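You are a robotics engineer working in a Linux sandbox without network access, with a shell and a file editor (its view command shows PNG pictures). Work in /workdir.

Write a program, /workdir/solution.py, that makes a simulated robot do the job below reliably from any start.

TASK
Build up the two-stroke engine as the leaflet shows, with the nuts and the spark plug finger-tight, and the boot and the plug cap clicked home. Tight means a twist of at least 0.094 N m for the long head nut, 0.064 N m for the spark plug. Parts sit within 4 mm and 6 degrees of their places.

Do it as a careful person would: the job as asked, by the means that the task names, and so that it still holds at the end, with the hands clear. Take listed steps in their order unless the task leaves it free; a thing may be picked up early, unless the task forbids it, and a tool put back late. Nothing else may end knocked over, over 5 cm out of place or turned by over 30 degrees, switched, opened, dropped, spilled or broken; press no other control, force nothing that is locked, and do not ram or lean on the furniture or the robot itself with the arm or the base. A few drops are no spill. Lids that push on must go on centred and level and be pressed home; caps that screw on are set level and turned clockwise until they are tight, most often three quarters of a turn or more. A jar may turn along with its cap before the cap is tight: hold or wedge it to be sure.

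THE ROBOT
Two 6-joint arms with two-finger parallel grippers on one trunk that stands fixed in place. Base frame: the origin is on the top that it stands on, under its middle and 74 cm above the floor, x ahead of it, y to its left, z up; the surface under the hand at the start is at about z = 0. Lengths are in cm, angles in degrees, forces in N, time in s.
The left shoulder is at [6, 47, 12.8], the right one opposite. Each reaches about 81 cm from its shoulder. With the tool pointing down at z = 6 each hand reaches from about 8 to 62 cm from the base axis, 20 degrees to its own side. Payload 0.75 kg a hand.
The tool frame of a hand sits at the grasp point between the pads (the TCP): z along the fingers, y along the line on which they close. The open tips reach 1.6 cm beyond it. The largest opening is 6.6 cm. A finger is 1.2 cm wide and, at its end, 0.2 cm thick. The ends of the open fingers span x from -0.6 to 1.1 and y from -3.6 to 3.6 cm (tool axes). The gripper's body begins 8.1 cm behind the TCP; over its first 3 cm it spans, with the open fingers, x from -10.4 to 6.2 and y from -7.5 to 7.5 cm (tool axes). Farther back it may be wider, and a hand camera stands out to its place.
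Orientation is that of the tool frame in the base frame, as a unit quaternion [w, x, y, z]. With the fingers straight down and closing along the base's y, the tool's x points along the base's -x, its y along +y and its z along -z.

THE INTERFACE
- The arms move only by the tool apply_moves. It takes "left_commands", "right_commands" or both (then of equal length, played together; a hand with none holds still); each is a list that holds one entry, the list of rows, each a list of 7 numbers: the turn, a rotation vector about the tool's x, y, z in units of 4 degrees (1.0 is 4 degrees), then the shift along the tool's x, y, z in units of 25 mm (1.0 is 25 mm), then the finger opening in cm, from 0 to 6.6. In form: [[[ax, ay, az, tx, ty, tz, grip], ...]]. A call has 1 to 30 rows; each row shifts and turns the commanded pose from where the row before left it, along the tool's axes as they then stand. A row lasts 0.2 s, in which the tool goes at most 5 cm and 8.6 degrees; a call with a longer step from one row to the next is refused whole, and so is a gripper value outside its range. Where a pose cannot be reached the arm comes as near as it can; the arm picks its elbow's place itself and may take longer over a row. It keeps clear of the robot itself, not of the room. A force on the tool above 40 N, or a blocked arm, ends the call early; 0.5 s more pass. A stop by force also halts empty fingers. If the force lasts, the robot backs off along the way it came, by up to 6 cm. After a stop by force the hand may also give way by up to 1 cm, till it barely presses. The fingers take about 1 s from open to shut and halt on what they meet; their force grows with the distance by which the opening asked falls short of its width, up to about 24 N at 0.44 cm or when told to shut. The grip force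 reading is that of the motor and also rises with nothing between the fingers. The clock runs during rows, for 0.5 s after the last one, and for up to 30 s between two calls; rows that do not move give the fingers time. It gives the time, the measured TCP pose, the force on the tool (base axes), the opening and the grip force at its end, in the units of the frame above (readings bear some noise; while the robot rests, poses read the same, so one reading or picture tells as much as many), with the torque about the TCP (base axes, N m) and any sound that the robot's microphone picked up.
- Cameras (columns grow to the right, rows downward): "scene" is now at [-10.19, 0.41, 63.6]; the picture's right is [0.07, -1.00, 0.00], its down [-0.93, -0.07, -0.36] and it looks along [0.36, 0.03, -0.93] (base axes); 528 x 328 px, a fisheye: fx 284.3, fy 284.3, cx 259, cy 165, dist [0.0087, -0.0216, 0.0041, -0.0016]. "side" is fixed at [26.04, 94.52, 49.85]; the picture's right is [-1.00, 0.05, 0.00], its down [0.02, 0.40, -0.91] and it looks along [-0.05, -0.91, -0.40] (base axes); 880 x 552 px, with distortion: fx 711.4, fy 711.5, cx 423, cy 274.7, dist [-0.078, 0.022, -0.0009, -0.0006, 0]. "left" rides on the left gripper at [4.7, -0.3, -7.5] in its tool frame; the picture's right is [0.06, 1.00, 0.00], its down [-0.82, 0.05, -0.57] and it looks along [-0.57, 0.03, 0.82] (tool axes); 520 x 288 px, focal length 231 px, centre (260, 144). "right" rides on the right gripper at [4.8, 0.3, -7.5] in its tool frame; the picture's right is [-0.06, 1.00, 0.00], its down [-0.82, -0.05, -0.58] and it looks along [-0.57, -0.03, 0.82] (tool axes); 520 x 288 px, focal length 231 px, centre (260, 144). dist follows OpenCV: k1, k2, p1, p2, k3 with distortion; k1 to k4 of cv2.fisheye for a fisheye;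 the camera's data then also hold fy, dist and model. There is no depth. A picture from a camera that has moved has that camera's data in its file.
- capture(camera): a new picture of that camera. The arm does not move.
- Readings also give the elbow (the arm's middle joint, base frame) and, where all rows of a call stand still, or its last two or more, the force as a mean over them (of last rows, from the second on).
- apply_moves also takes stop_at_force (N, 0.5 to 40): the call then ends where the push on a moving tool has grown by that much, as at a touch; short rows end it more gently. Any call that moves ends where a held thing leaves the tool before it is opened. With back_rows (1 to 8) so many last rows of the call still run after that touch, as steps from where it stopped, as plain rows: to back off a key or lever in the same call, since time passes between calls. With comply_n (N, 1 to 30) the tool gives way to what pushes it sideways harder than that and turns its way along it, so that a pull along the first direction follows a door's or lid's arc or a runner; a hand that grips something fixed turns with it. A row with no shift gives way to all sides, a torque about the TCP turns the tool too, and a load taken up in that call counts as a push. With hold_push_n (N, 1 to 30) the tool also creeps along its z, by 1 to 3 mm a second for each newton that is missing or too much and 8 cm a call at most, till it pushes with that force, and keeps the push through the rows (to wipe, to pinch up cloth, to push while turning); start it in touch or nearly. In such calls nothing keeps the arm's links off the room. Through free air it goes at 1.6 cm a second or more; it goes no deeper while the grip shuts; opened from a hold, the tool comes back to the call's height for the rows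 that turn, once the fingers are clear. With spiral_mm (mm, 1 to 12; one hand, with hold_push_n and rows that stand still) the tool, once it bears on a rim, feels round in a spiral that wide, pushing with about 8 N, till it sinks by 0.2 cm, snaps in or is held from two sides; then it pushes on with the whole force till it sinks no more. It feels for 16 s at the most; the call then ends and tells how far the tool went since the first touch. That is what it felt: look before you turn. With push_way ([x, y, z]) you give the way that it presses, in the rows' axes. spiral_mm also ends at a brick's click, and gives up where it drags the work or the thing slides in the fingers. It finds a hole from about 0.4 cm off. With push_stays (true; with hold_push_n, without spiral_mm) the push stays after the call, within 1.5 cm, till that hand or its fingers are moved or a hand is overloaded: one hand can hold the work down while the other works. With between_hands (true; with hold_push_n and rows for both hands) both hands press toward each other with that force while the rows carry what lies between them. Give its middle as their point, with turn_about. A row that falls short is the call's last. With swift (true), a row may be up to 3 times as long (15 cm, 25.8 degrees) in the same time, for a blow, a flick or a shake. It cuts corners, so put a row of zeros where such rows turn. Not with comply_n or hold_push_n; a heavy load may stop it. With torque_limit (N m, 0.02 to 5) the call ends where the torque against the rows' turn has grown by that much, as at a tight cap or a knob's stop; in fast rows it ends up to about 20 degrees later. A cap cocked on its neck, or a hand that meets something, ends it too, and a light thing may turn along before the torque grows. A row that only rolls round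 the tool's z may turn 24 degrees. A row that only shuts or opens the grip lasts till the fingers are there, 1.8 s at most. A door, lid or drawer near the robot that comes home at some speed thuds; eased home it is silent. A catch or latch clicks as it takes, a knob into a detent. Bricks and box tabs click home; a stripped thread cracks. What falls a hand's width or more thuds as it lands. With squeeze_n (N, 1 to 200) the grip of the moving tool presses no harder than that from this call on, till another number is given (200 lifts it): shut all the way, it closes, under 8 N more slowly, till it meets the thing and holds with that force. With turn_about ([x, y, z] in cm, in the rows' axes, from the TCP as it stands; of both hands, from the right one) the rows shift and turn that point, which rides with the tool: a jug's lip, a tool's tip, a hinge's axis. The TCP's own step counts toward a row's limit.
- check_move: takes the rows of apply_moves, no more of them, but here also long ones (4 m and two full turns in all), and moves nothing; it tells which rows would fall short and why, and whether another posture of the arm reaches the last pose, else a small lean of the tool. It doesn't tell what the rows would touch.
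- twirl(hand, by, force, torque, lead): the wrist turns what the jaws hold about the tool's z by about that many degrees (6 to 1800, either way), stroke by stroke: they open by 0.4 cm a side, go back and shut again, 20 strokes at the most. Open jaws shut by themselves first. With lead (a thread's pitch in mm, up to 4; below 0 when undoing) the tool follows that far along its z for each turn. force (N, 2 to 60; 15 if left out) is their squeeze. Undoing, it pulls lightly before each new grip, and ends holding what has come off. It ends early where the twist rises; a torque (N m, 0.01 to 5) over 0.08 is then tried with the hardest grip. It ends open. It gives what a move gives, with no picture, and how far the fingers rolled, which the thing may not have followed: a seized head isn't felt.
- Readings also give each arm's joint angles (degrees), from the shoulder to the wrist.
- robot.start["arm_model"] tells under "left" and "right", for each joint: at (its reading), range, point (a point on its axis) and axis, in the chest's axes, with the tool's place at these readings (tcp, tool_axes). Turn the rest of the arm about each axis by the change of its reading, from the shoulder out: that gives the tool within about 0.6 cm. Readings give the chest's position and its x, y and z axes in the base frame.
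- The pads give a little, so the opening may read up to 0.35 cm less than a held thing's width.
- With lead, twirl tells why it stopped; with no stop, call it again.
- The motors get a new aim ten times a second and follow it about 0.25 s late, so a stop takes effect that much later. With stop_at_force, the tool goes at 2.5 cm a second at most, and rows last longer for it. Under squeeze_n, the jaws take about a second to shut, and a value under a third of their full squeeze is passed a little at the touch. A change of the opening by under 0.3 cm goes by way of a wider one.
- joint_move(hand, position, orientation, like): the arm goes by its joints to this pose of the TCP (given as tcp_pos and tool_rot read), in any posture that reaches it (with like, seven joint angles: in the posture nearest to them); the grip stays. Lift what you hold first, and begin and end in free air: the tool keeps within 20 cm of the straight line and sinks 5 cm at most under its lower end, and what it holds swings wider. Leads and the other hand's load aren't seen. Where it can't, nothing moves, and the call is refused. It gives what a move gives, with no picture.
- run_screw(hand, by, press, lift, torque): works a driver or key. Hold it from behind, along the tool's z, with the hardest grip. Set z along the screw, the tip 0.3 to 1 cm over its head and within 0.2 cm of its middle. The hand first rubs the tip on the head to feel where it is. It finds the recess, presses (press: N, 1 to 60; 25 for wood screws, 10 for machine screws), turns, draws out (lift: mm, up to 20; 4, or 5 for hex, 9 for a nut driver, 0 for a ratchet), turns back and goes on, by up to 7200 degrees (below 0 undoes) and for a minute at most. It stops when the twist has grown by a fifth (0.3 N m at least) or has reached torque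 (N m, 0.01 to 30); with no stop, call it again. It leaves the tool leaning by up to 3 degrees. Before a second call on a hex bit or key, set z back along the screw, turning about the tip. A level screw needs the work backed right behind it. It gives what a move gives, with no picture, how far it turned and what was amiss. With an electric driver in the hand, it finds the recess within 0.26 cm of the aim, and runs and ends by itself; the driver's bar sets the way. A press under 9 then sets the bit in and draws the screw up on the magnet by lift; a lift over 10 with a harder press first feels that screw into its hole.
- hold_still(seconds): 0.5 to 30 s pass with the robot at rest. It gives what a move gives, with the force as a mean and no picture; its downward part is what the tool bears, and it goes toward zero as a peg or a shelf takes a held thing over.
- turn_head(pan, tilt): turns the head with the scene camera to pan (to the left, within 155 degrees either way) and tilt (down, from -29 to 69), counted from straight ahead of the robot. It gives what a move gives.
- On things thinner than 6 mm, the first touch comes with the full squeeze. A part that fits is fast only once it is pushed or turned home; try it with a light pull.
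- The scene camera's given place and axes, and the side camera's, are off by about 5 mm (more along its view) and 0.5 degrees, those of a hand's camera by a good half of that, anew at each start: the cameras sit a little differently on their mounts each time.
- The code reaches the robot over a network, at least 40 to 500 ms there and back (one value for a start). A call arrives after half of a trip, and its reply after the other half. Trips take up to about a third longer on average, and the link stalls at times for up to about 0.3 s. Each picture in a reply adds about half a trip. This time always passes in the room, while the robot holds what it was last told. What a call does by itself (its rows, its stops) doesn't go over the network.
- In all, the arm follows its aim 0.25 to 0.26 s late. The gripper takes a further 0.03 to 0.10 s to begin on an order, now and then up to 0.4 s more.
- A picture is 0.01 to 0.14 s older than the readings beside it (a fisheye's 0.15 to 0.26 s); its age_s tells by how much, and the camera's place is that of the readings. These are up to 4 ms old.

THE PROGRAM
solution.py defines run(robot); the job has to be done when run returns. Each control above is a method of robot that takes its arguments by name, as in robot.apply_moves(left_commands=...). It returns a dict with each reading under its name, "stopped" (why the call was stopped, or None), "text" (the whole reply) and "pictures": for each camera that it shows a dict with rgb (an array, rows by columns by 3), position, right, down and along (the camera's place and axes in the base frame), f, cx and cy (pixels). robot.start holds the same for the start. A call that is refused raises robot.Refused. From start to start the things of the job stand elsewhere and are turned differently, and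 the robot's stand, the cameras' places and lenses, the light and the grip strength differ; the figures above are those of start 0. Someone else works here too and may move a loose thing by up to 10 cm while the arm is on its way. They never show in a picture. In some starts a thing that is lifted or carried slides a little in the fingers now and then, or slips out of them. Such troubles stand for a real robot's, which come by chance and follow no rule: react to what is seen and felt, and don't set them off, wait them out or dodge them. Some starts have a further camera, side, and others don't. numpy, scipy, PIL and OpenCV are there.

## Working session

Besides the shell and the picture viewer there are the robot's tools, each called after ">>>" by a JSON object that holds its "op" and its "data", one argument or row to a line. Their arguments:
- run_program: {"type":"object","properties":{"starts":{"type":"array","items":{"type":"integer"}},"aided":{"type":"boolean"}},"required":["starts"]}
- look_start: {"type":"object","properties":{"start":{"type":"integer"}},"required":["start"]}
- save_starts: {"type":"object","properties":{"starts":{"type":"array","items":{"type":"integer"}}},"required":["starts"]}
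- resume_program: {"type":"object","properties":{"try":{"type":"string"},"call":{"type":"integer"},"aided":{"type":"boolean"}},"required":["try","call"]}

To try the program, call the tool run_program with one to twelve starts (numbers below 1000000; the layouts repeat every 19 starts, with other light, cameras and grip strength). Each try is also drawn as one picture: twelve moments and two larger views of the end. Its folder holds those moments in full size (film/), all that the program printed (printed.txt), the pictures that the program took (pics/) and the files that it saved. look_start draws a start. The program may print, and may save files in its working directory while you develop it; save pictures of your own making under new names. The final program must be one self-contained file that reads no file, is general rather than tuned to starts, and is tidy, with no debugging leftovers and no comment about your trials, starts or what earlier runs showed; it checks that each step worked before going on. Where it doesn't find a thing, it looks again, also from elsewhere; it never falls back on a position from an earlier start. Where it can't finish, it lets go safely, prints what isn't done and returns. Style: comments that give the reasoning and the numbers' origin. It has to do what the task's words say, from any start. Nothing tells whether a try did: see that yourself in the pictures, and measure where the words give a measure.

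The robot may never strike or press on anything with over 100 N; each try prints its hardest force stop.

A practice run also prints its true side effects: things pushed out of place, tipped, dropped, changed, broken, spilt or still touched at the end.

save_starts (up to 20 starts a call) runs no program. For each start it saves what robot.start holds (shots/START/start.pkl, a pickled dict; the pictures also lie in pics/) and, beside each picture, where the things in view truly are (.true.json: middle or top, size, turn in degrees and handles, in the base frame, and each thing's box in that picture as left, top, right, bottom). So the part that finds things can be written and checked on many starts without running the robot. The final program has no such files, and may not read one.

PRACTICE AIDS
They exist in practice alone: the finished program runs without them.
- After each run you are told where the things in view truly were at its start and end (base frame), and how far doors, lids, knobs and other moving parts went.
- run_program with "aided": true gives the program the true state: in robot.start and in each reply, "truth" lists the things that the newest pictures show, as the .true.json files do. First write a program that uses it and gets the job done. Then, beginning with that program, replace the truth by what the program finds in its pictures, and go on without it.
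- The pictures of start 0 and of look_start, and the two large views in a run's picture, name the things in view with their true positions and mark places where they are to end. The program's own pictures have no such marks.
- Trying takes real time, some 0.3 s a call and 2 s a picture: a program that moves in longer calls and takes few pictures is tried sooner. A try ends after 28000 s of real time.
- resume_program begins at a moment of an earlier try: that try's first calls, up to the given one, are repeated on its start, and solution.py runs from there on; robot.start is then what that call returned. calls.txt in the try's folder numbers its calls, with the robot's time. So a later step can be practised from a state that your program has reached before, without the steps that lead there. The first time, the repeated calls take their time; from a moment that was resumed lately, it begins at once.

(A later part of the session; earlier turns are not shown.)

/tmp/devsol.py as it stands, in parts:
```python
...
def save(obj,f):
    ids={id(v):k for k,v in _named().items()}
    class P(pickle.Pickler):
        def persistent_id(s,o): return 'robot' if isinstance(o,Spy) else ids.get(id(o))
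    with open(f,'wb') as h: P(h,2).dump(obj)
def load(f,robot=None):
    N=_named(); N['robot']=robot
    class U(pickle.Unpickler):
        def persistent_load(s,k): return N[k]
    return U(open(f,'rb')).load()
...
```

View /tmp/w245.png

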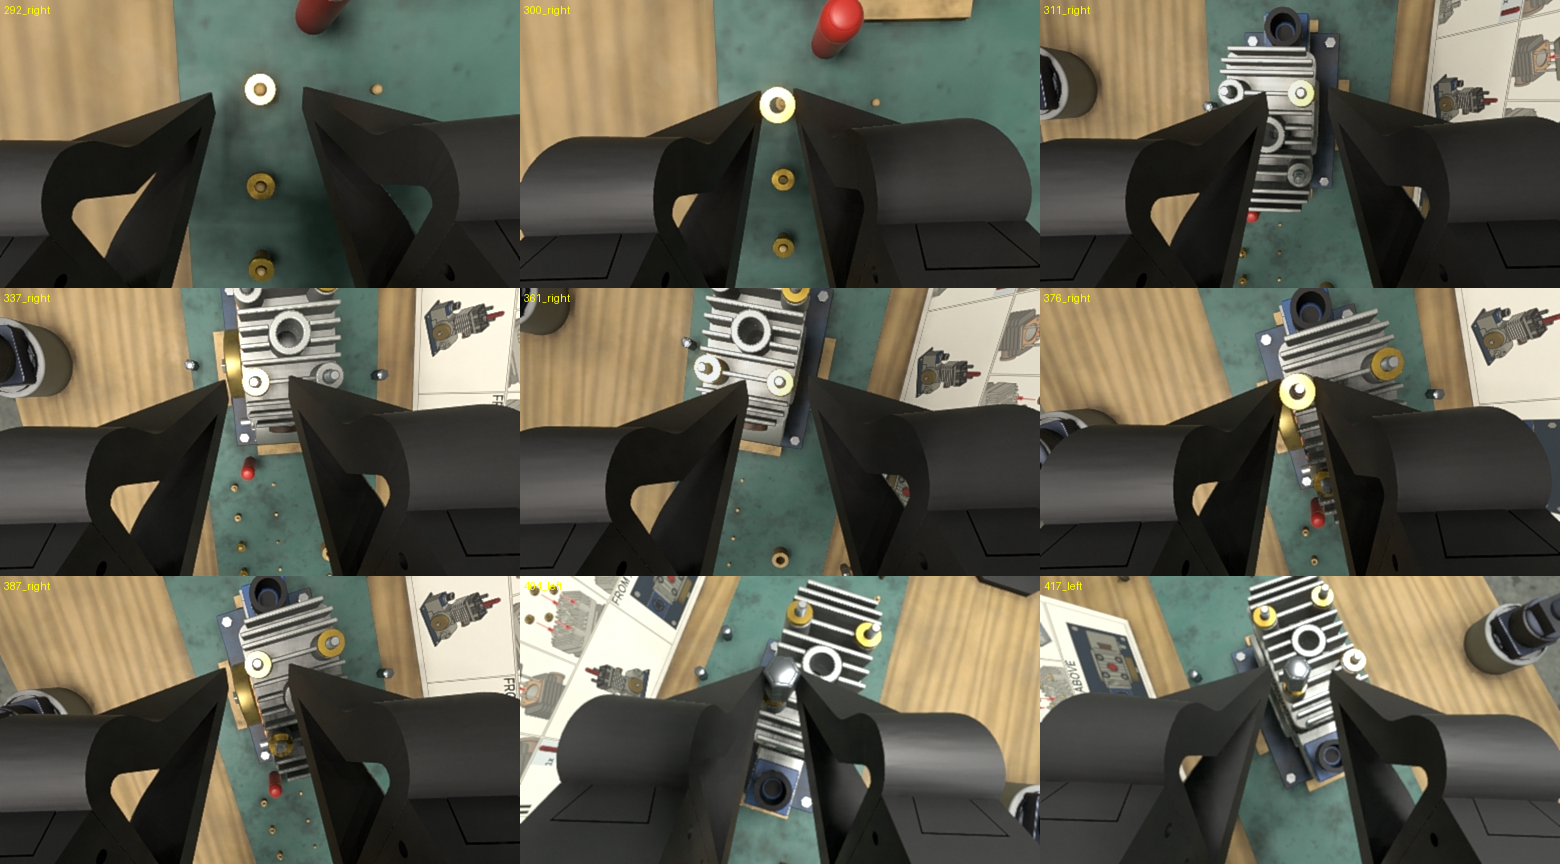

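```bash
cd /workdir; python - <<'E'
from PIL import Image, ImageDraw
import json, numpy as np, glob, os
d='runs/021_start245/pics/'
P=np.array([32.2,-1.3,21.2])
tiles=[]
for f in sorted(glob.glob(d+'*.png')):
    n=os.path.basename(f)[:-4]
    if int(n[:3])<361 or 'scene' in n: continue
    j=json.load(open(f[:-4]+'.json'))
    try:
        v=P-np.array(j['position']); z=v@np.array(j['along'])
    except Exception as e:
        print(j.keys()); break
    if z<3 or z>22: continue
    u=j['cx']+j['f']*(v@np.array(j['right']))/z; w=j['cy']+j['f']*(v@np.array(j['down']))/z
    if not(10<u<510 and 0<w<230): continue
    p=Image.open(f).convert('RGB').crop((int(u)-60,int(w)-60,int(u)+60,int(w)+60)).resize((300,300),Image.LANCZOS)
    ImageDraw.Draw(p).text((4,4),n,fill=(255,0,255)); tiles.append(p)
print(len(tiles))
tiles=tiles[:20]
im=Image.new('RGB',(1500,300*((len(tiles)+4)//5)))
for i,p in enumerate(tiles): im.paste(p,((i%5)*300,(i//5)*300))
im.save('/tmp/w245z.png')
E
```

```text
37
```

View /tmp/w245z.png

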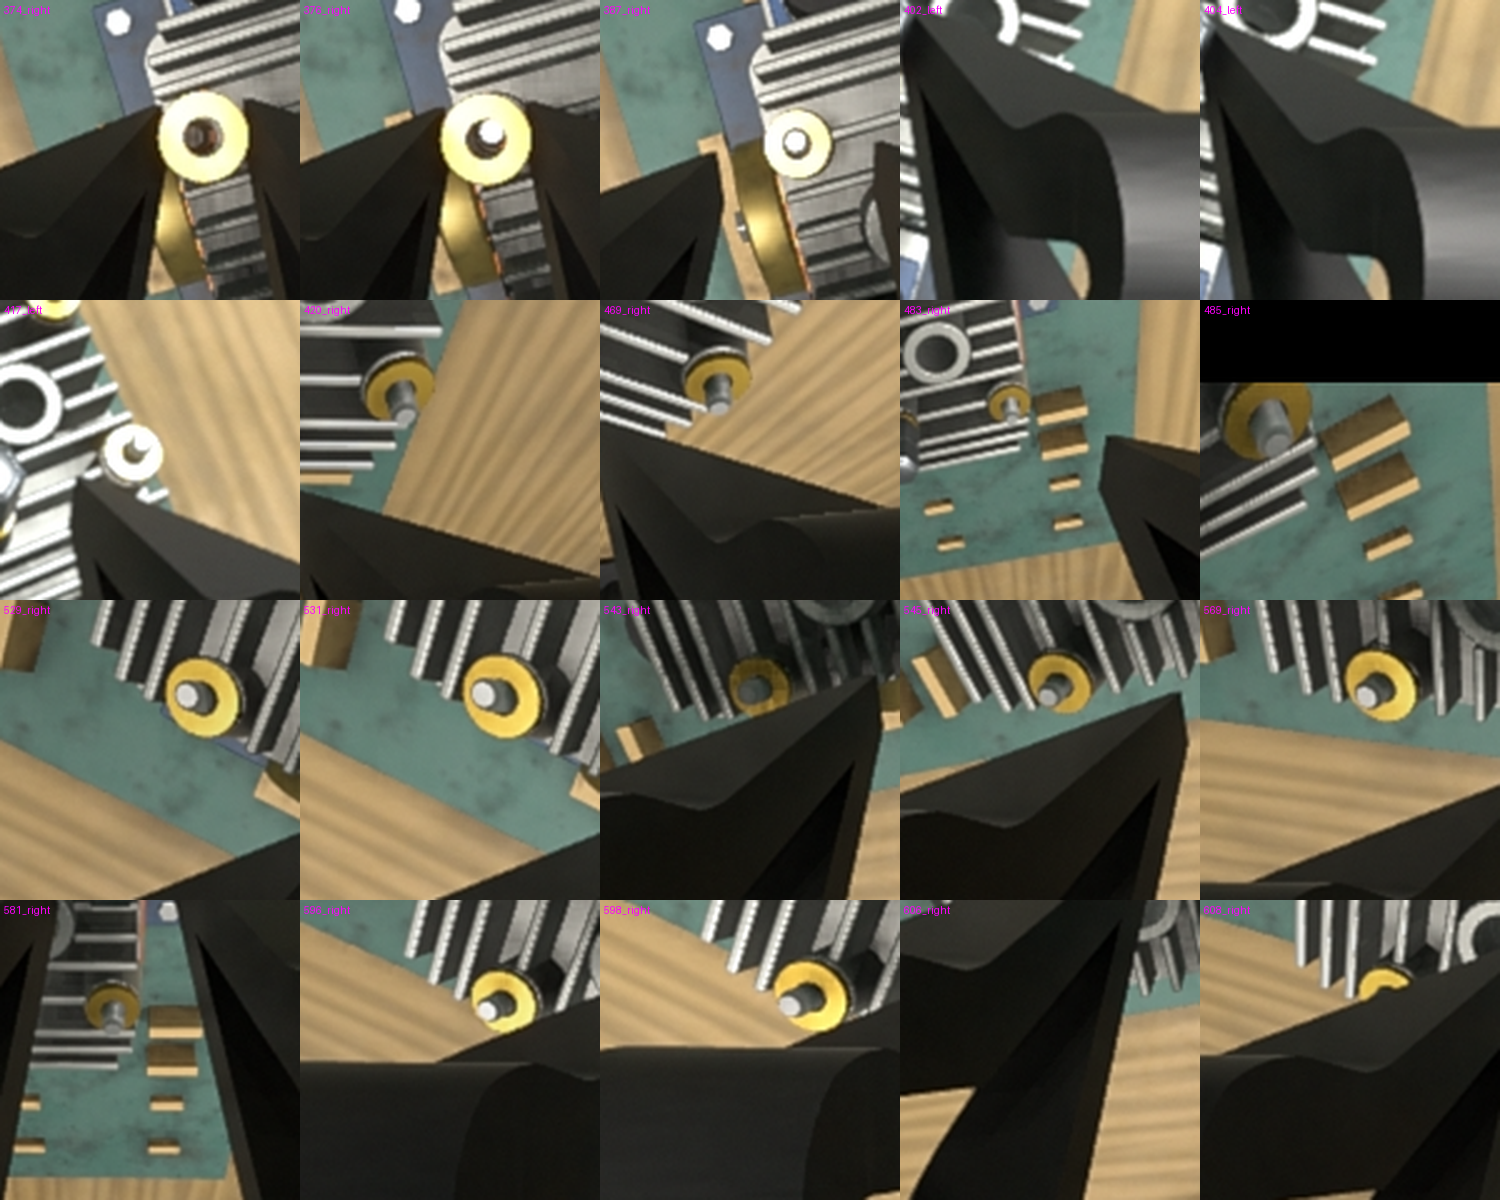

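>>> {"op": "run_program", "data": {
  "starts": [251,252,256,259,261,263,265,262,264,255,253,247]
}}

```text
start 251: the program ran to its end; ended at 1765 s after 760 calls; force stops 0; side effects: none; picture: runs/022_start251/film.png
truly, at the start (base frame, cm): green base gasket middle [23.5, 36.5, 2.0], turned -90.0 degrees; finned cylinder barrel middle [36.0, 24.7, 4.2], turned -90.0 degrees; copper head gasket middle [35.0, 36.5, 2.0], turned -90.0 degrees; cylinder head middle [43.9, -11.0, 2.3], turned 82.0 degrees; thick head washer middle [22.0, -11.0, 2.0], turned -90.0 degrees; thick head washer middle [22.0, -16.0, 2.0], turned -90.0 degrees; thick head washer middle [22.0, -21.0, 2.0], turned -90.0 degrees; thick head washer middle [22.0, -26.0, 2.0], turned -90.0 degrees; reed valve block middle [15.1, 21.5, 2.4], turned -13.0 degrees; long head nut middle [26.4, -29.5, 2.1], turned -45.0 degrees; long head nut middle [14.4, -22.8, 1.2], turned -99.0 degrees; long head nut middle [47.2, -20.4, 1.2], turned 122.0 degrees; long head nut middle [14.3, -17.2, 1.2], turned -15.0 degrees; spark plug middle [20.4, -0.3, 4.3], turned 49.0 degrees; red plug cap middle [25.5, -24.1, 3.6], turned 76.0 degrees; rubber inlet boot middle [17.7, -7.8, 2.5], turned 97.0 degrees
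truly, at the end (base frame, cm): green base gasket middle [29.7, 6.4, 11.4], turned 90.0 degrees; finned cylinder barrel middle [29.6, 5.6, 14.7], turned -90.0 degrees; copper head gasket middle [29.7, 6.3, 18.1], turned -90.0 degrees; cylinder head middle [29.8, 6.4, 19.6], turned 90.0 degrees; thick head washer middle [31.8, 8.8, 21.1], turned -152.0 degrees; thick head washer middle [27.5, 3.8, 21.1], turned -71.0 degrees; thick head washer middle [31.8, 3.8, 21.1], turned -133.0 degrees; thick head washer middle [27.6, 8.8, 21.1], turned -47.0 degrees; reed valve block middle [29.8, 14.6, 8.7], turned -90.0 degrees; long head nut middle [27.6, 8.8, 22.4], turned -57.0 degrees; long head nut middle [31.8, 8.8, 22.4], turned -40.0 degrees; long head nut middle [31.8, 3.8, 22.4], turned 90.0 degrees; long head nut middle [27.6, 3.8, 22.4], turned -12.0 degrees; spark plug middle [29.8, 6.4, 23.1], turned -108.0 degrees; red plug cap middle [29.8, 6.4, 25.3], turned 169.0 degrees; rubber inlet boot middle [29.8, 14.6, 11.5], turned -24.0 degrees
head: no grip can be found
head: no grip can be found
nut: tight after 2218 degrees
nut: tight after 2219 degrees
nut: tight after 2281 degrees
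nut: tight after 2492 degrees
spark plug: tight after 1476 degrees
The engine is built up.

start 252: the program ran to its end; ended at 1884 s after 749 calls; force stops 0; side effects: none; picture: runs/022_start252/film.png
truly, at the start (base frame, cm): green base gasket middle [23.5, 36.5, 2.0], turned -90.0 degrees; finned cylinder barrel middle [36.0, 24.7, 4.2], turned -90.0 degrees; copper head gasket middle [35.0, 36.5, 2.0], turned -90.0 degrees; cylinder head middle [46.6, -32.7, 1.4], turned 87.0 degrees; thick head washer middle [22.0, -11.0, 2.0], turned -90.0 degrees; thick head washer middle [22.0, -16.0, 2.0], turned -90.0 degrees; thick head washer middle [22.0, -21.0, 2.0], turned -90.0 degrees; thick head washer middle [22.0, -26.0, 2.0], turned -90.0 degrees; reed valve block middle [14.2, 20.0, 2.4], turned 128.0 degrees; long head nut middle [14.2, -21.5, 1.2], turned -141.0 degrees; long head nut middle [45.1, -19.5, 1.2], turned 103.0 degrees; long head nut middle [38.4, -0.1, 2.1], turned -134.0 degrees; long head nut middle [30.8, -33.4, 1.2], turned 84.0 degrees; spark plug middle [39.0, -24.4, 4.3], turned -152.0 degrees; red plug cap middle [31.7, -20.3, 3.6], turned -112.0 degrees; rubber inlet boot middle [10.8, -13.6, 1.6], turned 140.0 degrees
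truly, at the end (base frame, cm): green base gasket middle [29.4, 6.8, 11.4], turned 89.0 degrees; finned cylinder barrel middle [29.3, 5.9, 14.7], turned -90.0 degrees; copper head gasket middle [29.3, 6.5, 18.1], turned -90.0 degrees; cylinder head middle [29.4, 6.7, 19.6], turned 89.0 degrees; thick head washer middle [31.5, 9.2, 21.1], turned -150.0 degrees; thick head washer middle [27.3, 4.2, 21.1], turned 115.0 degrees; thick head washer middle [31.4, 4.1, 21.1], turned 13.0 degrees; thick head washer middle [27.3, 9.2, 21.1], turned -132.0 degrees; reed valve block middle [29.5, 14.9, 8.7], turned 90.0 degrees; long head nut middle [27.3, 9.1, 22.4], turned -54.0 degrees; long head nut middle [27.3, 4.1, 22.4], turned -16.0 degrees; long head nut middle [31.5, 4.1, 22.4], turned -123.0 degrees; long head nut middle [31.5, 9.1, 22.4], turned 93.0 degrees; spark plug middle [29.4, 6.7, 23.1], turned -10.0 degrees; red plug cap middle [29.4, 6.7, 25.3], turned -27.0 degrees; rubber inlet boot middle [29.5, 14.9, 11.5], turned 95.0 degrees
nut: it is not where it was
nut: the right wrist would have to flip
nut: tight after 2207 degrees
nut: tight after 2217 degrees
nut: tight after 2217 degrees
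nut: tight after 2218 degrees
spark plug: tight after 1456 degrees
The engine is built up.

start 256: the program ran to its end; ended at 1645 s after 750 calls; force stops 0; side effects: none; picture: runs/022_start256/film.png
truly, at the start (base frame, cm): green base gasket middle [28.5, 26.5, 2.0], turned -90.0 degrees; finned cylinder barrel middle [41.0, 14.7, 4.2], turned -90.0 degrees; copper head gasket middle [40.0, 26.5, 2.0], turned -90.0 degrees; cylinder head middle [18.9, -21.5, 2.0], turned -21.0 degrees; thick head washer middle [27.0, -21.0, 2.0], turned -90.0 degrees; thick head washer middle [27.0, -26.0, 2.0], turned -90.0 degrees; thick head washer middle [27.0, -31.0, 2.0], turned -90.0 degrees; thick head washer middle [27.0, -36.0, 2.0], turned -90.0 degrees; reed valve block middle [48.1, 16.4, 3.3], turned -23.0 degrees; long head nut middle [22.6, 7.1, 2.1], turned -39.0 degrees; long head nut middle [37.0, -36.2, 2.1], turned -60.0 degrees; long head nut middle [47.3, -7.0, 2.1], turned 91.0 degrees; long head nut middle [52.3, -41.3, 1.2], turned 0.0 degrees; spark plug middle [46.5, -42.9, 3.4], turned 36.0 degrees; red plug cap middle [51.4, -16.1, 2.7], turned -121.0 degrees; rubber inlet boot middle [31.1, -21.1, 2.5], turned 17.0 degrees
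truly, at the end (base frame, cm): finned cylinder barrel middle [34.4, -4.3, 14.7], turned -90.0 degrees; copper head gasket middle [34.5, -3.7, 18.1], turned -91.0 degrees; cylinder head middle [34.4, -3.5, 19.6], turned -91.0 degrees; thick head washer middle [36.6, -1.2, 21.1], turned 14.0 degrees; thick head washer middle [32.3, -6.1, 21.1], turned 95.0 degrees; thick head washer middle [36.5, -6.1, 21.1], turned 80.0 degrees; thick head washer middle [32.4, -1.0, 21.1], turned -177.0 degrees; reed valve block middle [34.4, 4.8, 8.7], turned 90.0 degrees; long head nut middle [36.6, -1.1, 22.4], turned 30.0 degrees; long head nut middle [32.4, -1.1, 22.4], turned 36.0 degrees; long head nut middle [36.6, -6.1, 22.4], turned -6.0 degrees; long head nut middle [32.4, -6.1, 22.4], turned -172.0 degrees; spark plug middle [34.4, -3.5, 23.1], turned 118.0 degrees; red plug cap middle [34.4, -3.5, 25.3], turned 168.0 degrees; rubber inlet boot middle [34.4, 4.8, 11.5], turned -118.0 degrees
nut: tight after 2199 degrees
nut: tight after 2216 degrees
nut: tight after 2216 degrees
nut: tight after 2216 degrees
spark plug: tight after 1448 degrees
The engine is built up.

start 259: the program ran to its end; ended at 1779 s after 827 calls; force stops 0; side effects: none; picture: runs/022_start259/film.png
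truly, at the start (base frame, cm): green base gasket middle [23.5, 31.5, 2.0], turned -90.0 degrees; finned cylinder barrel middle [42.2, 18.6, 4.2], turned -96.0 degrees; copper head gasket middle [35.0, 31.5, 2.0], turned -90.0 degrees; cylinder head middle [10.3, -18.4, 1.4], turned 104.0 degrees; thick head washer middle [22.0, -16.0, 2.0], turned -90.0 degrees; thick head washer middle [22.0, -21.0, 2.0], turned -90.0 degrees; thick head washer middle [22.0, -26.0, 2.0], turned -90.0 degrees; thick head washer middle [22.0, -31.0, 2.0], turned -90.0 degrees; reed valve block middle [12.7, 17.8, 2.4], turned 156.0 degrees; long head nut middle [20.0, -34.4, 2.1], turned -31.0 degrees; long head nut middle [47.9, -19.7, 1.2], turned -149.0 degrees; long head nut middle [18.0, -14.6, 2.1], turned 65.0 degrees; long head nut middle [36.1, -17.4, 2.1], turned -85.0 degrees; spark plug middle [42.2, 6.7, 4.3], turned 146.0 degrees; red plug cap middle [36.8, -40.0, 2.7], turned -28.0 degrees; rubber inlet boot middle [26.8, 39.0, 2.5], turned 167.0 degrees
truly, at the end (base frame, cm): green base gasket middle [29.4, 1.7, 11.4], turned -89.0 degrees; finned cylinder barrel middle [29.5, 0.9, 14.7], turned -90.0 degrees; copper head gasket middle [29.5, 1.7, 18.1], turned -91.0 degrees; cylinder head middle [29.4, 1.7, 19.6], turned 90.0 degrees; thick head washer middle [31.6, 4.2, 21.1], turned 37.0 degrees; thick head washer middle [27.3, -0.9, 21.1], turned 119.0 degrees; thick head washer middle [31.5, -0.9, 21.1], turned 126.0 degrees; thick head washer middle [27.4, 4.2, 21.1], turned 21.0 degrees; reed valve block middle [29.5, 10.0, 8.7], turned 90.0 degrees; long head nut middle [31.6, -0.9, 22.4], turned 136.0 degrees; long head nut middle [31.6, 4.1, 22.4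], turned 107.0 degrees; long head nut middle [27.4, -0.8, 22.4], turned 26.0 degrees; long head nut middle [27.4, 4.2, 22.4], turned 162.0 degrees; spark plug middle [29.4, 1.7, 23.1], turned 137.0 degrees; red plug cap middle [29.4, 1.7, 25.3], turned 50.0 degrees; rubber inlet boot middle [29.5, 10.0, 11.5], turned -30.0 degrees
nut: tight after 2217 degrees
nut: tight after 2219 degrees
nut: tight after 2206 degrees
nut: it is not where it was
nut: tight after 2215 degrees
spark plug: tight after 1442 degrees
The engine is built up.

start 261: the program ran to its end; ended at 1760 s after 779 calls; force stops 0; side effects: none; picture: runs/022_start261/film.png
truly, at the start (base frame, cm): green base gasket middle [28.5, 36.5, 2.0], turned -90.0 degrees; finned cylinder barrel middle [41.0, 24.7, 4.2], turned -90.0 degrees; copper head gasket middle [40.0, 36.5, 2.0], turned -90.0 degrees; cylinder head middle [46.1, -23.2, 2.3], turned -133.0 degrees; thick head washer middle [27.0, -11.0, 2.0], turned -90.0 degrees; thick head washer middle [27.0, -16.0, 2.0], turned -90.0 degrees; thick head washer middle [27.0, -21.0, 2.0], turned -90.0 degrees; thick head washer middle [27.0, -26.0, 2.0], turned -90.0 degrees; reed valve block middle [20.9, 26.3, 2.4], turned 162.0 degrees; long head nut middle [27.8, -30.0, 2.1], turned 149.0 degrees; long head nut middle [24.8, 7.3, 2.1], turned -38.0 degrees; long head nut middle [44.9, -1.2, 2.1], turned -49.0 degrees; spark plug middle [31.6, -36.6, 3.4], turned 8.0 degrees; red plug cap middle [23.1, -37.6, 2.7], turned -70.0 degrees; rubber inlet boot middle [51.7, 29.6, 1.6], turned -1.0 degrees; crankcase middle [34.5, 6.5, 11.5], turned -90.0 degrees
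truly, at the end (base frame, cm): green base gasket middle [34.6, 6.3, 11.4], turned -89.0 degrees; finned cylinder barrel middle [34.5, 5.6, 14.7], turned -91.0 degrees; copper head gasket middle [34.7, 6.3, 18.1], turned -90.0 degrees; cylinder head middle [34.7, 6.4, 19.6], turned 90.0 degrees; thick head washer middle [36.7, 8.9, 21.1], turned -177.0 degrees; thick head washer middle [32.4, 3.9, 21.1], turned -94.0 degrees; thick head washer middle [36.7, 3.8, 21.1], turned 84.0 degrees; thick head washer middle [32.5, 8.9, 21.1], turned 151.0 degrees; reed valve block middle [34.7, 14.7, 8.7], turned -90.0 degrees; long head nut middle [36.7, 3.9, 22.4], turned -131.0 degrees; long head nut middle [32.5, 3.9, 22.4], turned -141.0 degrees; long head nut middle [32.5, 8.9, 22.4], turned -42.0 degrees; long head nut middle [36.7, 8.9, 22.4], turned 143.0 degrees; spark plug middle [34.7, 6.4, 23.1], turned 99.0 degrees; red plug cap middle [34.7, 6.4, 25.3], turned -173.0 degrees; rubber inlet boot middle [34.7, 14.7, 11.5], turned -15.0 degrees
truly, parts that move: oil drum pump crank turns from 0 (shut) to 340 (open) degrees: 0 at the start, 0 to 0 on the way, 0 at the end
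head: the left arm stopped: stopped in row 11 (left hand): the held thing left the tool; the commanded pose is now the measured one
nut: tight after 2218 degrees
nut: tight after 2195 degrees
nut: tight after 2204 degrees
nut: tight after 2237 degrees
spark plug: tight after 1458 degrees
The engine is built up.

start 263: the program ran to its end; ended at 1846 s after 750 calls; force stops 0; side effects: none; picture: runs/022_start263/film.png
truly, at the start (base frame, cm): green base gasket middle [18.5, 31.5, 2.0], turned -90.0 degrees; finned cylinder barrel middle [31.0, 19.7, 4.2], turned -90.0 degrees; copper head gasket middle [30.0, 31.5, 2.0], turned -90.0 degrees; cylinder head middle [4.5, -15.5, 1.4], turned -9.0 degrees; thick head washer middle [17.0, -16.0, 2.0], turned -90.0 degrees; thick head washer middle [17.0, -21.0, 2.0], turned -90.0 degrees; thick head washer middle [17.0, -26.0, 2.0], turned -90.0 degrees; thick head washer middle [17.0, -31.0, 2.0], turned -90.0 degrees; reed valve block middle [42.4, 3.8, 2.1], turned 90.0 degrees; long head nut middle [20.0, 15.7, 2.1], turned 64.0 degrees; long head nut middle [34.2, -26.0, 2.1], turned 41.0 degrees; long head nut middle [27.2, -28.6, 2.1], turned -70.0 degrees; long head nut middle [18.6, -44.7, 1.2], turned -22.0 degrees; spark plug middle [33.4, -40.5, 3.4], turned -163.0 degrees; red plug cap middle [13.0, -31.7, 3.6], turned -1.0 degrees; rubber inlet boot middle [41.4, 26.9, 1.6], turned 84.0 degrees
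truly, at the end (base frame, cm): green base gasket middle [24.5, 1.5, 11.4], turned 91.0 degrees; finned cylinder barrel middle [24.5, 0.6, 14.7], turned -91.0 degrees; copper head gasket middle [24.6, 1.4, 18.1], turned -90.0 degrees; cylinder head middle [24.6, 1.4, 19.6], turned -91.0 degrees; thick head washer middle [26.7, 3.9, 21.1], turned 38.0 degrees; thick head washer middle [22.4, -1.1, 21.1], turned 169.0 degrees; thick head washer middle [26.6, -1.1, 21.1], turned 74.0 degrees; thick head washer middle [22.5, 3.9, 21.1], turned -132.0 degrees; reed valve block middle [24.6, 9.7, 8.7], turned 90.0 degrees; long head nut middle [22.5, 3.9, 22.4], turned -52.0 degrees; long head nut middle [26.7, 3.9, 22.4], turned 137.0 degrees; long head nut middle [26.7, -1.1, 22.4], turned 10.0 degrees; long head nut middle [22.5, -1.1, 22.4], turned -123.0 degrees; spark plug middle [24.6, 1.4, 23.1], turned 16.0 degrees; red plug cap middle [24.6, 1.4, 25.3], turned -50.0 degrees; rubber inlet boot middle [24.6, 9.7, 11.5], turned 43.0 degrees
nut: tight after 2219 degrees
nut: tight after 2216 degrees
nut: tight after 2216 degrees
nut: tight after 2218 degrees
spark plug: tight after 1506 degrees
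The engine is built up.

start 265: the program ran to its end; ended at 1886 s after 723 calls; force stops 0; side effects: none; picture: runs/022_start265/film.png
truly, at the start (base frame, cm): green base gasket middle [23.5, 31.5, 2.0], turned -90.0 degrees; finned cylinder barrel middle [8.6, 21.6, 3.3], turned 77.0 degrees; copper head gasket middle [35.0, 31.5, 2.0], turned -90.0 degrees; cylinder head middle [5.5, -30.0, 1.4], turned -28.0 degrees; thick head washer middle [22.0, -16.0, 2.0], turned -90.0 degrees; thick head washer middle [22.0, -21.0, 2.0], turned -90.0 degrees; thick head washer middle [22.0, -26.0, 2.0], turned -90.0 degrees; thick head washer middle [22.0, -31.0, 2.0], turned -90.0 degrees; reed valve block middle [40.7, 1.4, 3.3], turned 172.0 degrees; long head nut middle [36.2, -35.6, 2.1], turned -97.0 degrees; long head nut middle [18.6, -18.4, 2.1], turned 158.0 degrees; long head nut middle [22.4, -12.0, 2.1], turned 55.0 degrees; long head nut middle [20.7, -43.2, 1.2], turned -62.0 degrees; spark plug middle [28.3, -23.2, 4.3], turned 51.0 degrees; red plug cap middle [45.8, -16.1, 2.7], turned -139.0 degrees; rubber inlet boot middle [32.4, 40.8, 2.1], turned -106.0 degrees
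truly, at the end (base frame, cm): green base gasket middle [29.4, 1.3, 11.4], turned 90.0 degrees; finned cylinder barrel middle [29.5, 0.4, 14.7], turned -90.0 degrees; copper head gasket middle [29.5, 1.1, 18.1], turned -90.0 degrees; cylinder head middle [29.3, 1.2, 19.6], turned 90.0 degrees; thick head washer middle [31.5, 3.8, 21.1], turned 176.0 degrees; thick head washer middle [27.3, -1.3, 21.1], turned 167.0 degrees; thick head washer middle [31.6, -1.2, 21.1], turned 64.0 degrees; thick head washer middle [27.3, 3.7, 21.1], turned -29.0 degrees; reed valve block middle [29.4, 9.6, 8.7], turned -90.0 degrees; long head nut middle [31.5, -1.3, 22.4], turned -40.0 degrees; long head nut middle [27.3, -1.3, 22.4], turned 132.0 degrees; long head nut middle [27.4, 3.7, 22.4], turned -37.0 degrees; long head nut middle [31.6, 3.7, 22.4], turned 134.0 degrees; spark plug middle [29.3, 1.2, 23.1], turned 75.0 degrees; red plug cap middle [29.3, 1.2, 25.3], turned 147.0 degrees; rubber inlet boot middle [29.4, 9.6, 11.5], turned 126.0 degrees
nut: tight after 2215 degrees
nut: tight after 2217 degrees
nut: tight after 2228 degrees
nut: tight after 2215 degrees
spark plug: tight after 1504 degrees
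The engine is built up.

start 262: the program ran to its end; ended at 1854 s after 815 calls; force stops 0; side effects: none; picture: runs/022_start262/film.png
truly, at the start (base frame, cm): green base gasket middle [28.5, 36.5, 2.0], turned -90.0 degrees; finned cylinder barrel middle [41.0, 24.7, 4.2], turned -90.0 degrees; copper head gasket middle [40.0, 36.5, 2.0], turned -90.0 degrees; cylinder head middle [37.0, -30.4, 2.3], turned -96.0 degrees; thick head washer middle [27.0, -11.0, 2.0], turned -90.0 degrees; thick head washer middle [27.0, -16.0, 2.0], turned -90.0 degrees; thick head washer middle [27.0, -21.0, 2.0], turned -90.0 degrees; thick head washer middle [27.0, -26.0, 2.0], turned -90.0 degrees; reed valve block middle [18.3, 37.5, 2.1], turned 96.0 degrees; long head nut middle [44.7, -7.6, 2.1], turned 107.0 degrees; long head nut middle [23.5, -13.3, 2.1], turned 7.0 degrees; long head nut middle [39.6, -21.0, 2.1], turned -70.0 degrees; long head nut middle [43.1, -29.8, 2.1], turned -138.0 degrees; spark plug middle [50.6, -15.7, 3.4], turned -144.0 degrees; red plug cap middle [20.3, -23.4, 2.7], turned -131.0 degrees; rubber inlet boot middle [50.1, 16.1, 2.0], turned 88.0 degrees
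truly, at the end (base frame, cm): green base gasket middle [34.4, 6.7, 11.4], turned -90.0 degrees; finned cylinder barrel middle [34.3, 5.9, 14.7], turned -90.0 degrees; copper head gasket middle [34.4, 6.7, 18.1], turned -90.0 degrees; cylinder head middle [34.3, 6.7, 19.6], turned 89.0 degrees; thick head washer middle [36.5, 9.2, 21.1], turned -156.0 degrees; thick head washer middle [32.2, 4.1, 21.1], turned 40.0 degrees; thick head washer middle [36.4, 4.1, 21.1], turned 180.0 degrees; thick head washer middle [32.4, 9.1, 21.1], turned 59.0 degrees; reed valve block middle [34.5, 14.9, 8.7], turned -90.0 degrees; long head nut middle [32.3, 9.1, 22.4], turned -170.0 degrees; long head nut middle [36.5, 9.1, 22.4], turned -63.0 degrees; long head nut middle [32.3, 4.1, 22.4], turned -18.0 degrees; long head nut middle [36.5, 4.1, 22.4], turned 154.0 degrees; spark plug middle [34.3, 6.7, 23.1], turned -88.0 degrees; red plug cap middle [34.3, 6.7, 25.3], turned -31.0 degrees; rubber inlet boot middle [34.5, 14.9, 11.5], turned -14.0 degrees
reed block: the left arm stopped: out of reach
nut: tight after 2219 degrees
nut: tight after 2218 degrees
nut: tight after 2224 degrees
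nut: tight after 2219 degrees
spark plug: tight after 1457 degrees
The engine is built up.

start 264: the program ran to its end; ended at 2081 s after 870 calls; force stops 0; side effects: none; picture: runs/022_start264/film.png
truly, at the start (base frame, cm): green base gasket middle [28.5, 26.5, 2.0], turned -90.0 degrees; finned cylinder barrel middle [51.1, 26.5, 3.8], turned -50.0 degrees; copper head gasket middle [40.0, 26.5, 2.0], turned -90.0 degrees; cylinder head middle [36.2, -43.5, 2.0], turned 174.0 degrees; thick head washer middle [27.0, -21.0, 2.0], turned -90.0 degrees; thick head washer middle [27.0, -26.0, 2.0], turned -90.0 degrees; thick head washer middle [27.0, -31.0, 2.0], turned -90.0 degrees; thick head washer middle [27.0, -36.0, 2.0], turned -90.0 degrees; reed valve block middle [51.4, 9.0, 2.1], turned -92.0 degrees; long head nut middle [52.1, -33.6, 1.2], turned -4.0 degrees; long head nut middle [46.9, -12.9, 2.1], turned -117.0 degrees; long head nut middle [23.1, -2.6, 2.1], turned -102.0 degrees; long head nut middle [48.2, -6.0, 2.1], turned 133.0 degrees; spark plug middle [21.0, -43.7, 3.4], turned 118.0 degrees; red plug cap middle [29.7, -17.3, 3.6], turned 165.0 degrees; rubber inlet boot middle [21.1, -17.8, 2.1], turned 37.0 degrees
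truly, at the end (base frame, cm): green base gasket middle [34.4, -3.7, 11.4], turned -90.0 degrees; finned cylinder barrel middle [34.4, -4.4, 14.7], turned -90.0 degrees; copper head gasket middle [34.4, -3.7, 18.1], turned -91.0 degrees; cylinder head middle [34.4, -3.7, 19.6], turned 90.0 degrees; thick head washer middle [36.5, -1.2, 21.1], turned -59.0 degrees; thick head washer middle [32.2, -6.2, 21.1], turned 47.0 degrees; thick head washer middle [36.4, -6.2, 21.1], turned 121.0 degrees; thick head washer middle [32.3, -1.2, 21.1], turned 177.0 degrees; reed valve block middle [34.4, 4.6, 8.7], turned -89.0 degrees; long head nut middle [32.2, -6.2, 22.4], turned -148.0 degrees; long head nut middle [32.2, -1.2, 22.4], turned -117.0 degrees; long head nut middle [36.4, -1.2, 22.4], turned 84.0 degrees; long head nut middle [36.4, -6.2, 22.4], turned 41.0 degrees; spark plug middle [34.4, -3.7, 23.2], turned 29.0 degrees; red plug cap middle [34.4, -3.7, 25.3], turned -158.0 degrees; rubber inlet boot middle [34.4, 4.6, 11.5], turned -153.0 degrees
nut: tight after 2192 degrees
nut: tight after 2218 degrees
nut: tight after 2218 degrees
nut: tight after 2250 degrees
spark plug: tight after 1453 degrees
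The engine is built up.

start 255: the program ran to its end; ended at 1933 s after 759 calls; force stops 0; side effects: none; picture: runs/022_start255/film.png
truly, at the start (base frame, cm): green base gasket middle [28.5, 36.5, 2.0], turned -90.0 degrees; finned cylinder barrel middle [42.6, 27.9, 4.2], turned -3.0 degrees; copper head gasket middle [40.0, 36.5, 2.0], turned -90.0 degrees; cylinder head middle [45.7, -38.7, 1.4], turned 105.0 degrees; thick head washer middle [27.0, -11.0, 2.0], turned -90.0 degrees; thick head washer middle [27.0, -16.0, 2.0], turned -90.0 degrees; thick head washer middle [27.0, -21.0, 2.0], turned -90.0 degrees; thick head washer middle [27.0, -26.0, 2.0], turned -90.0 degrees; reed valve block middle [18.3, 30.3, 2.4], turned 101.0 degrees; long head nut middle [43.1, -28.5, 2.1], turned -57.0 degrees; long head nut middle [43.6, -8.2, 2.1], turned -88.0 degrees; long head nut middle [35.5, -11.3, 2.1], turned -23.0 degrees; long head nut middle [14.6, -7.8, 1.2], turned 17.0 degrees; spark plug middle [22.9, -10.6, 4.3], turned 147.0 degrees; red plug cap middle [6.8, -19.3, 2.7], turned -174.0 degrees; rubber inlet boot middle [44.8, 6.1, 2.5], turned 154.0 degrees
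truly, at the end (base frame, cm): green base gasket middle [34.7, 6.4, 11.4], turned -90.0 degrees; finned cylinder barrel middle [34.6, 5.7, 14.7], turned -90.0 degrees; copper head gasket middle [34.6, 6.5, 18.1], turned -91.0 degrees; cylinder head middle [34.6, 6.6, 19.6], turned 90.0 degrees; thick head washer middle [36.6, 8.9, 21.1], turned -87.0 degrees; thick head washer middle [32.5, 3.9, 21.1], turned 148.0 degrees; thick head washer middle [36.6, 3.9, 21.1], turned -141.0 degrees; thick head washer middle [32.5, 9.0, 21.1], turned 45.0 degrees; reed valve block middle [34.6, 14.8, 8.7], turned -90.0 degrees; long head nut middle [32.5, 9.0, 22.4], turned -107.0 degrees; long head nut middle [36.7, 4.0, 22.4], turned 153.0 degrees; long head nut middle [32.5, 4.0, 22.4], turned -92.0 degrees; long head nut middle [36.7, 9.0, 22.4], turned 167.0 degrees; spark plug middle [34.6, 6.6, 23.1], turned 111.0 degrees; red plug cap middle [34.6, 6.6, 25.3], turned -117.0 degrees; rubber inlet boot middle [34.6, 14.8, 11.5], turned -99.0 degrees
nut: tight after 2217 degrees
nut: tight after 2212 degrees
nut: tight after 2225 degrees
nut: no grip can be found
nut: no grip can be found
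nut: tight after 2211 degrees
spark plug: tight after 1448 degrees
The engine is built up.

start 253: the program ran to its end; ended at 1669 s after 786 calls; force stops 0; side effects: none; picture: runs/022_start253/film.png
truly, at the start (base frame, cm): green base gasket middle [28.5, 36.5, 2.0], turned -90.0 degrees; finned cylinder barrel middle [37.7, 25.7, 4.2], turned 18.0 degrees; copper head gasket middle [40.0, 36.5, 2.0], turned -90.0 degrees; cylinder head middle [19.3, -25.3, 2.0], turned 126.0 degrees; thick head washer middle [27.0, -11.0, 2.0], turned -90.0 degrees; thick head washer middle [27.0, -16.0, 2.0], turned -90.0 degrees; thick head washer middle [27.0, -21.0, 2.0], turned -90.0 degrees; thick head washer middle [27.0, -26.0, 2.0], turned -90.0 degrees; reed valve block middle [26.7, 48.8, 2.1], turned -173.0 degrees; long head nut middle [44.0, -39.9, 1.2], turned 154.0 degrees; long head nut middle [50.7, -1.5, 1.2], turned 70.0 degrees; long head nut middle [32.7, -12.5, 2.1], turned 52.0 degrees; long head nut middle [48.1, -15.0, 2.1], turned 89.0 degrees; spark plug middle [46.6, -1.1, 4.3], turned 76.0 degrees; red plug cap middle [51.8, -32.7, 2.7], turned -1.0 degrees; rubber inlet boot middle [24.1, 16.1, 2.5], turned -158.0 degrees
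truly, at the end (base frame, cm): green base gasket middle [34.4, 6.5, 11.4], turned -92.0 degrees; finned cylinder barrel middle [34.5, 5.5, 14.7], turned -90.0 degrees; copper head gasket middle [34.4, 6.4, 18.1], turned -91.0 degrees; cylinder head middle [34.5, 6.5, 19.6], turned -91.0 degrees; thick head washer middle [36.6, 8.9, 21.1], turned -153.0 degrees; thick head washer middle [32.4, 3.9, 21.1], turned -37.0 degrees; thick head washer middle [36.5, 3.9, 21.1], turned 24.0 degrees; thick head washer middle [32.5, 8.9, 21.1], turned 93.0 degrees; reed valve block middle [34.5, 14.7, 8.7], turned 90.0 degrees; long head nut middle [36.6, 8.9, 22.4], turned 134.0 degrees; long head nut middle [32.4, 3.9, 22.4], turned 101.0 degrees; long head nut middle [32.4, 8.9, 22.4], turned -53.0 degrees; long head nut middle [36.6, 3.9, 22.4], turned 54.0 degrees; spark plug middle [34.5, 6.5, 23.1], turned 86.0 degrees; red plug cap middle [34.5, 6.5, 25.3], turned 59.0 degrees; rubber inlet boot middle [34.5, 14.7, 11.5], turned 95.0 degrees
nut: tight after 2217 degrees
nut: the left arm stopped: stopped in row 7 (left hand): the held thing left the tool; the commanded pose is now the measured one
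nut: tight after 2335 degrees
nut: tight after 2218 degrees
nut: tight after 2238 degrees
spark plug: tight after 1444 degrees
The engine is built up.

start 247: the program ran to its end; ended at 1016 s after 439 calls; force stops 0; side effects: none; picture: runs/022_start247/film.png
truly, at the start (base frame, cm): green base gasket middle [13.5, 31.5, 2.0], turned -90.0 degrees; finned cylinder barrel middle [26.0, 19.7, 4.2], turned -90.0 degrees; copper head gasket middle [25.0, 31.5, 2.0], turned -90.0 degrees; cylinder head middle [33.9, -17.1, 2.2], turned 92.0 degrees; reed valve block middle [4.4, 19.1, 2.4], turned -33.0 degrees; long head nut middle [29.7, -5.3, 2.1], turned -34.0 degrees; long head nut middle [32.3, -33.6, 2.1], turned -29.0 degrees; long head nut middle [32.3, 1.4, 2.1], turned 21.0 degrees; long head nut middle [29.8, -45.1, 1.2], turned -26.0 degrees; spark plug middle [27.5, -22.0, 4.3], turned -5.0 degrees; red plug cap middle [24.9, -40.3, 2.7], turned -144.0 degrees; rubber inlet boot middle [36.4, 16.1, 1.6], turned 97.0 degrees; engine leaflet middle [48.9, -2.0, 13.3], turned -89.0 degrees; crankcase middle [19.5, 1.5, 11.5], turned -90.0 degrees; engine job board middle [20.5, 1.5, 1.8], turned -90.0 degrees
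truly, at the end (base frame, cm): green base gasket middle [19.5, 1.5, 11.4], turned 90.0 degrees; finned cylinder barrel middle [19.5, 0.6, 14.7], turned -90.0 degrees; copper head gasket middle [19.4, 1.5, 18.1], turned -92.0 degrees; cylinder head middle [34.8, -17.5, 2.9], turned 90.0 degrees; thick head washer middle [11.9, -16.0, 2.0], turned -90.0 degrees; thick head washer middle [11.9, -21.0, 2.0], turned -90.0 degrees; thick head washer middle [11.9, -26.0, 2.0], turned -90.0 degrees; thick head washer middle [11.9, -31.0, 2.0], turned -90.0 degrees; reed valve block middle [19.5, 9.9, 8.7], turned -89.0 degrees; long head nut middle [29.6, -5.3, 2.1], turned -34.0 degrees; long head nut middle [32.2, -33.6, 2.1], turned -29.0 degrees; long head nut middle [32.2, 1.4, 2.1], turned 21.0 degrees; long head nut middle [29.8, -45.1, 1.2], turned -26.0 degrees; spark plug middle [27.4, -22.0, 4.3], turned -5.0 degrees; red plug cap middle [24.9, -40.3, 2.7], turned -144.0 degrees; rubber inlet boot middle [19.5, 9.9, 11.5], turned 44.0 degrees
truly, parts that move: door lever turns from 0 (shut) to 40 (open) degrees: -0 at the start, -0 to -0 on the way, -0 at the end; oil drum pump crank turns from 0 (shut) to 340 (open) degrees: 0 at the start, 0 to 0 on the way, 0 at the end
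reed block: it is not where it was
head: the jaws closed to 2.89 cm
head: no grip can be found
head: it is nowhere to be seen
head: no grip can be found
head: it is nowhere to be seen
head: no grip can be found
head: no grip can be found
head: no grip can be found
Stopped, because the head could not be built in. Not built in: head, washer, washer, washer, washer, nut, nut, nut, nut, spark plug, plug cap.
```

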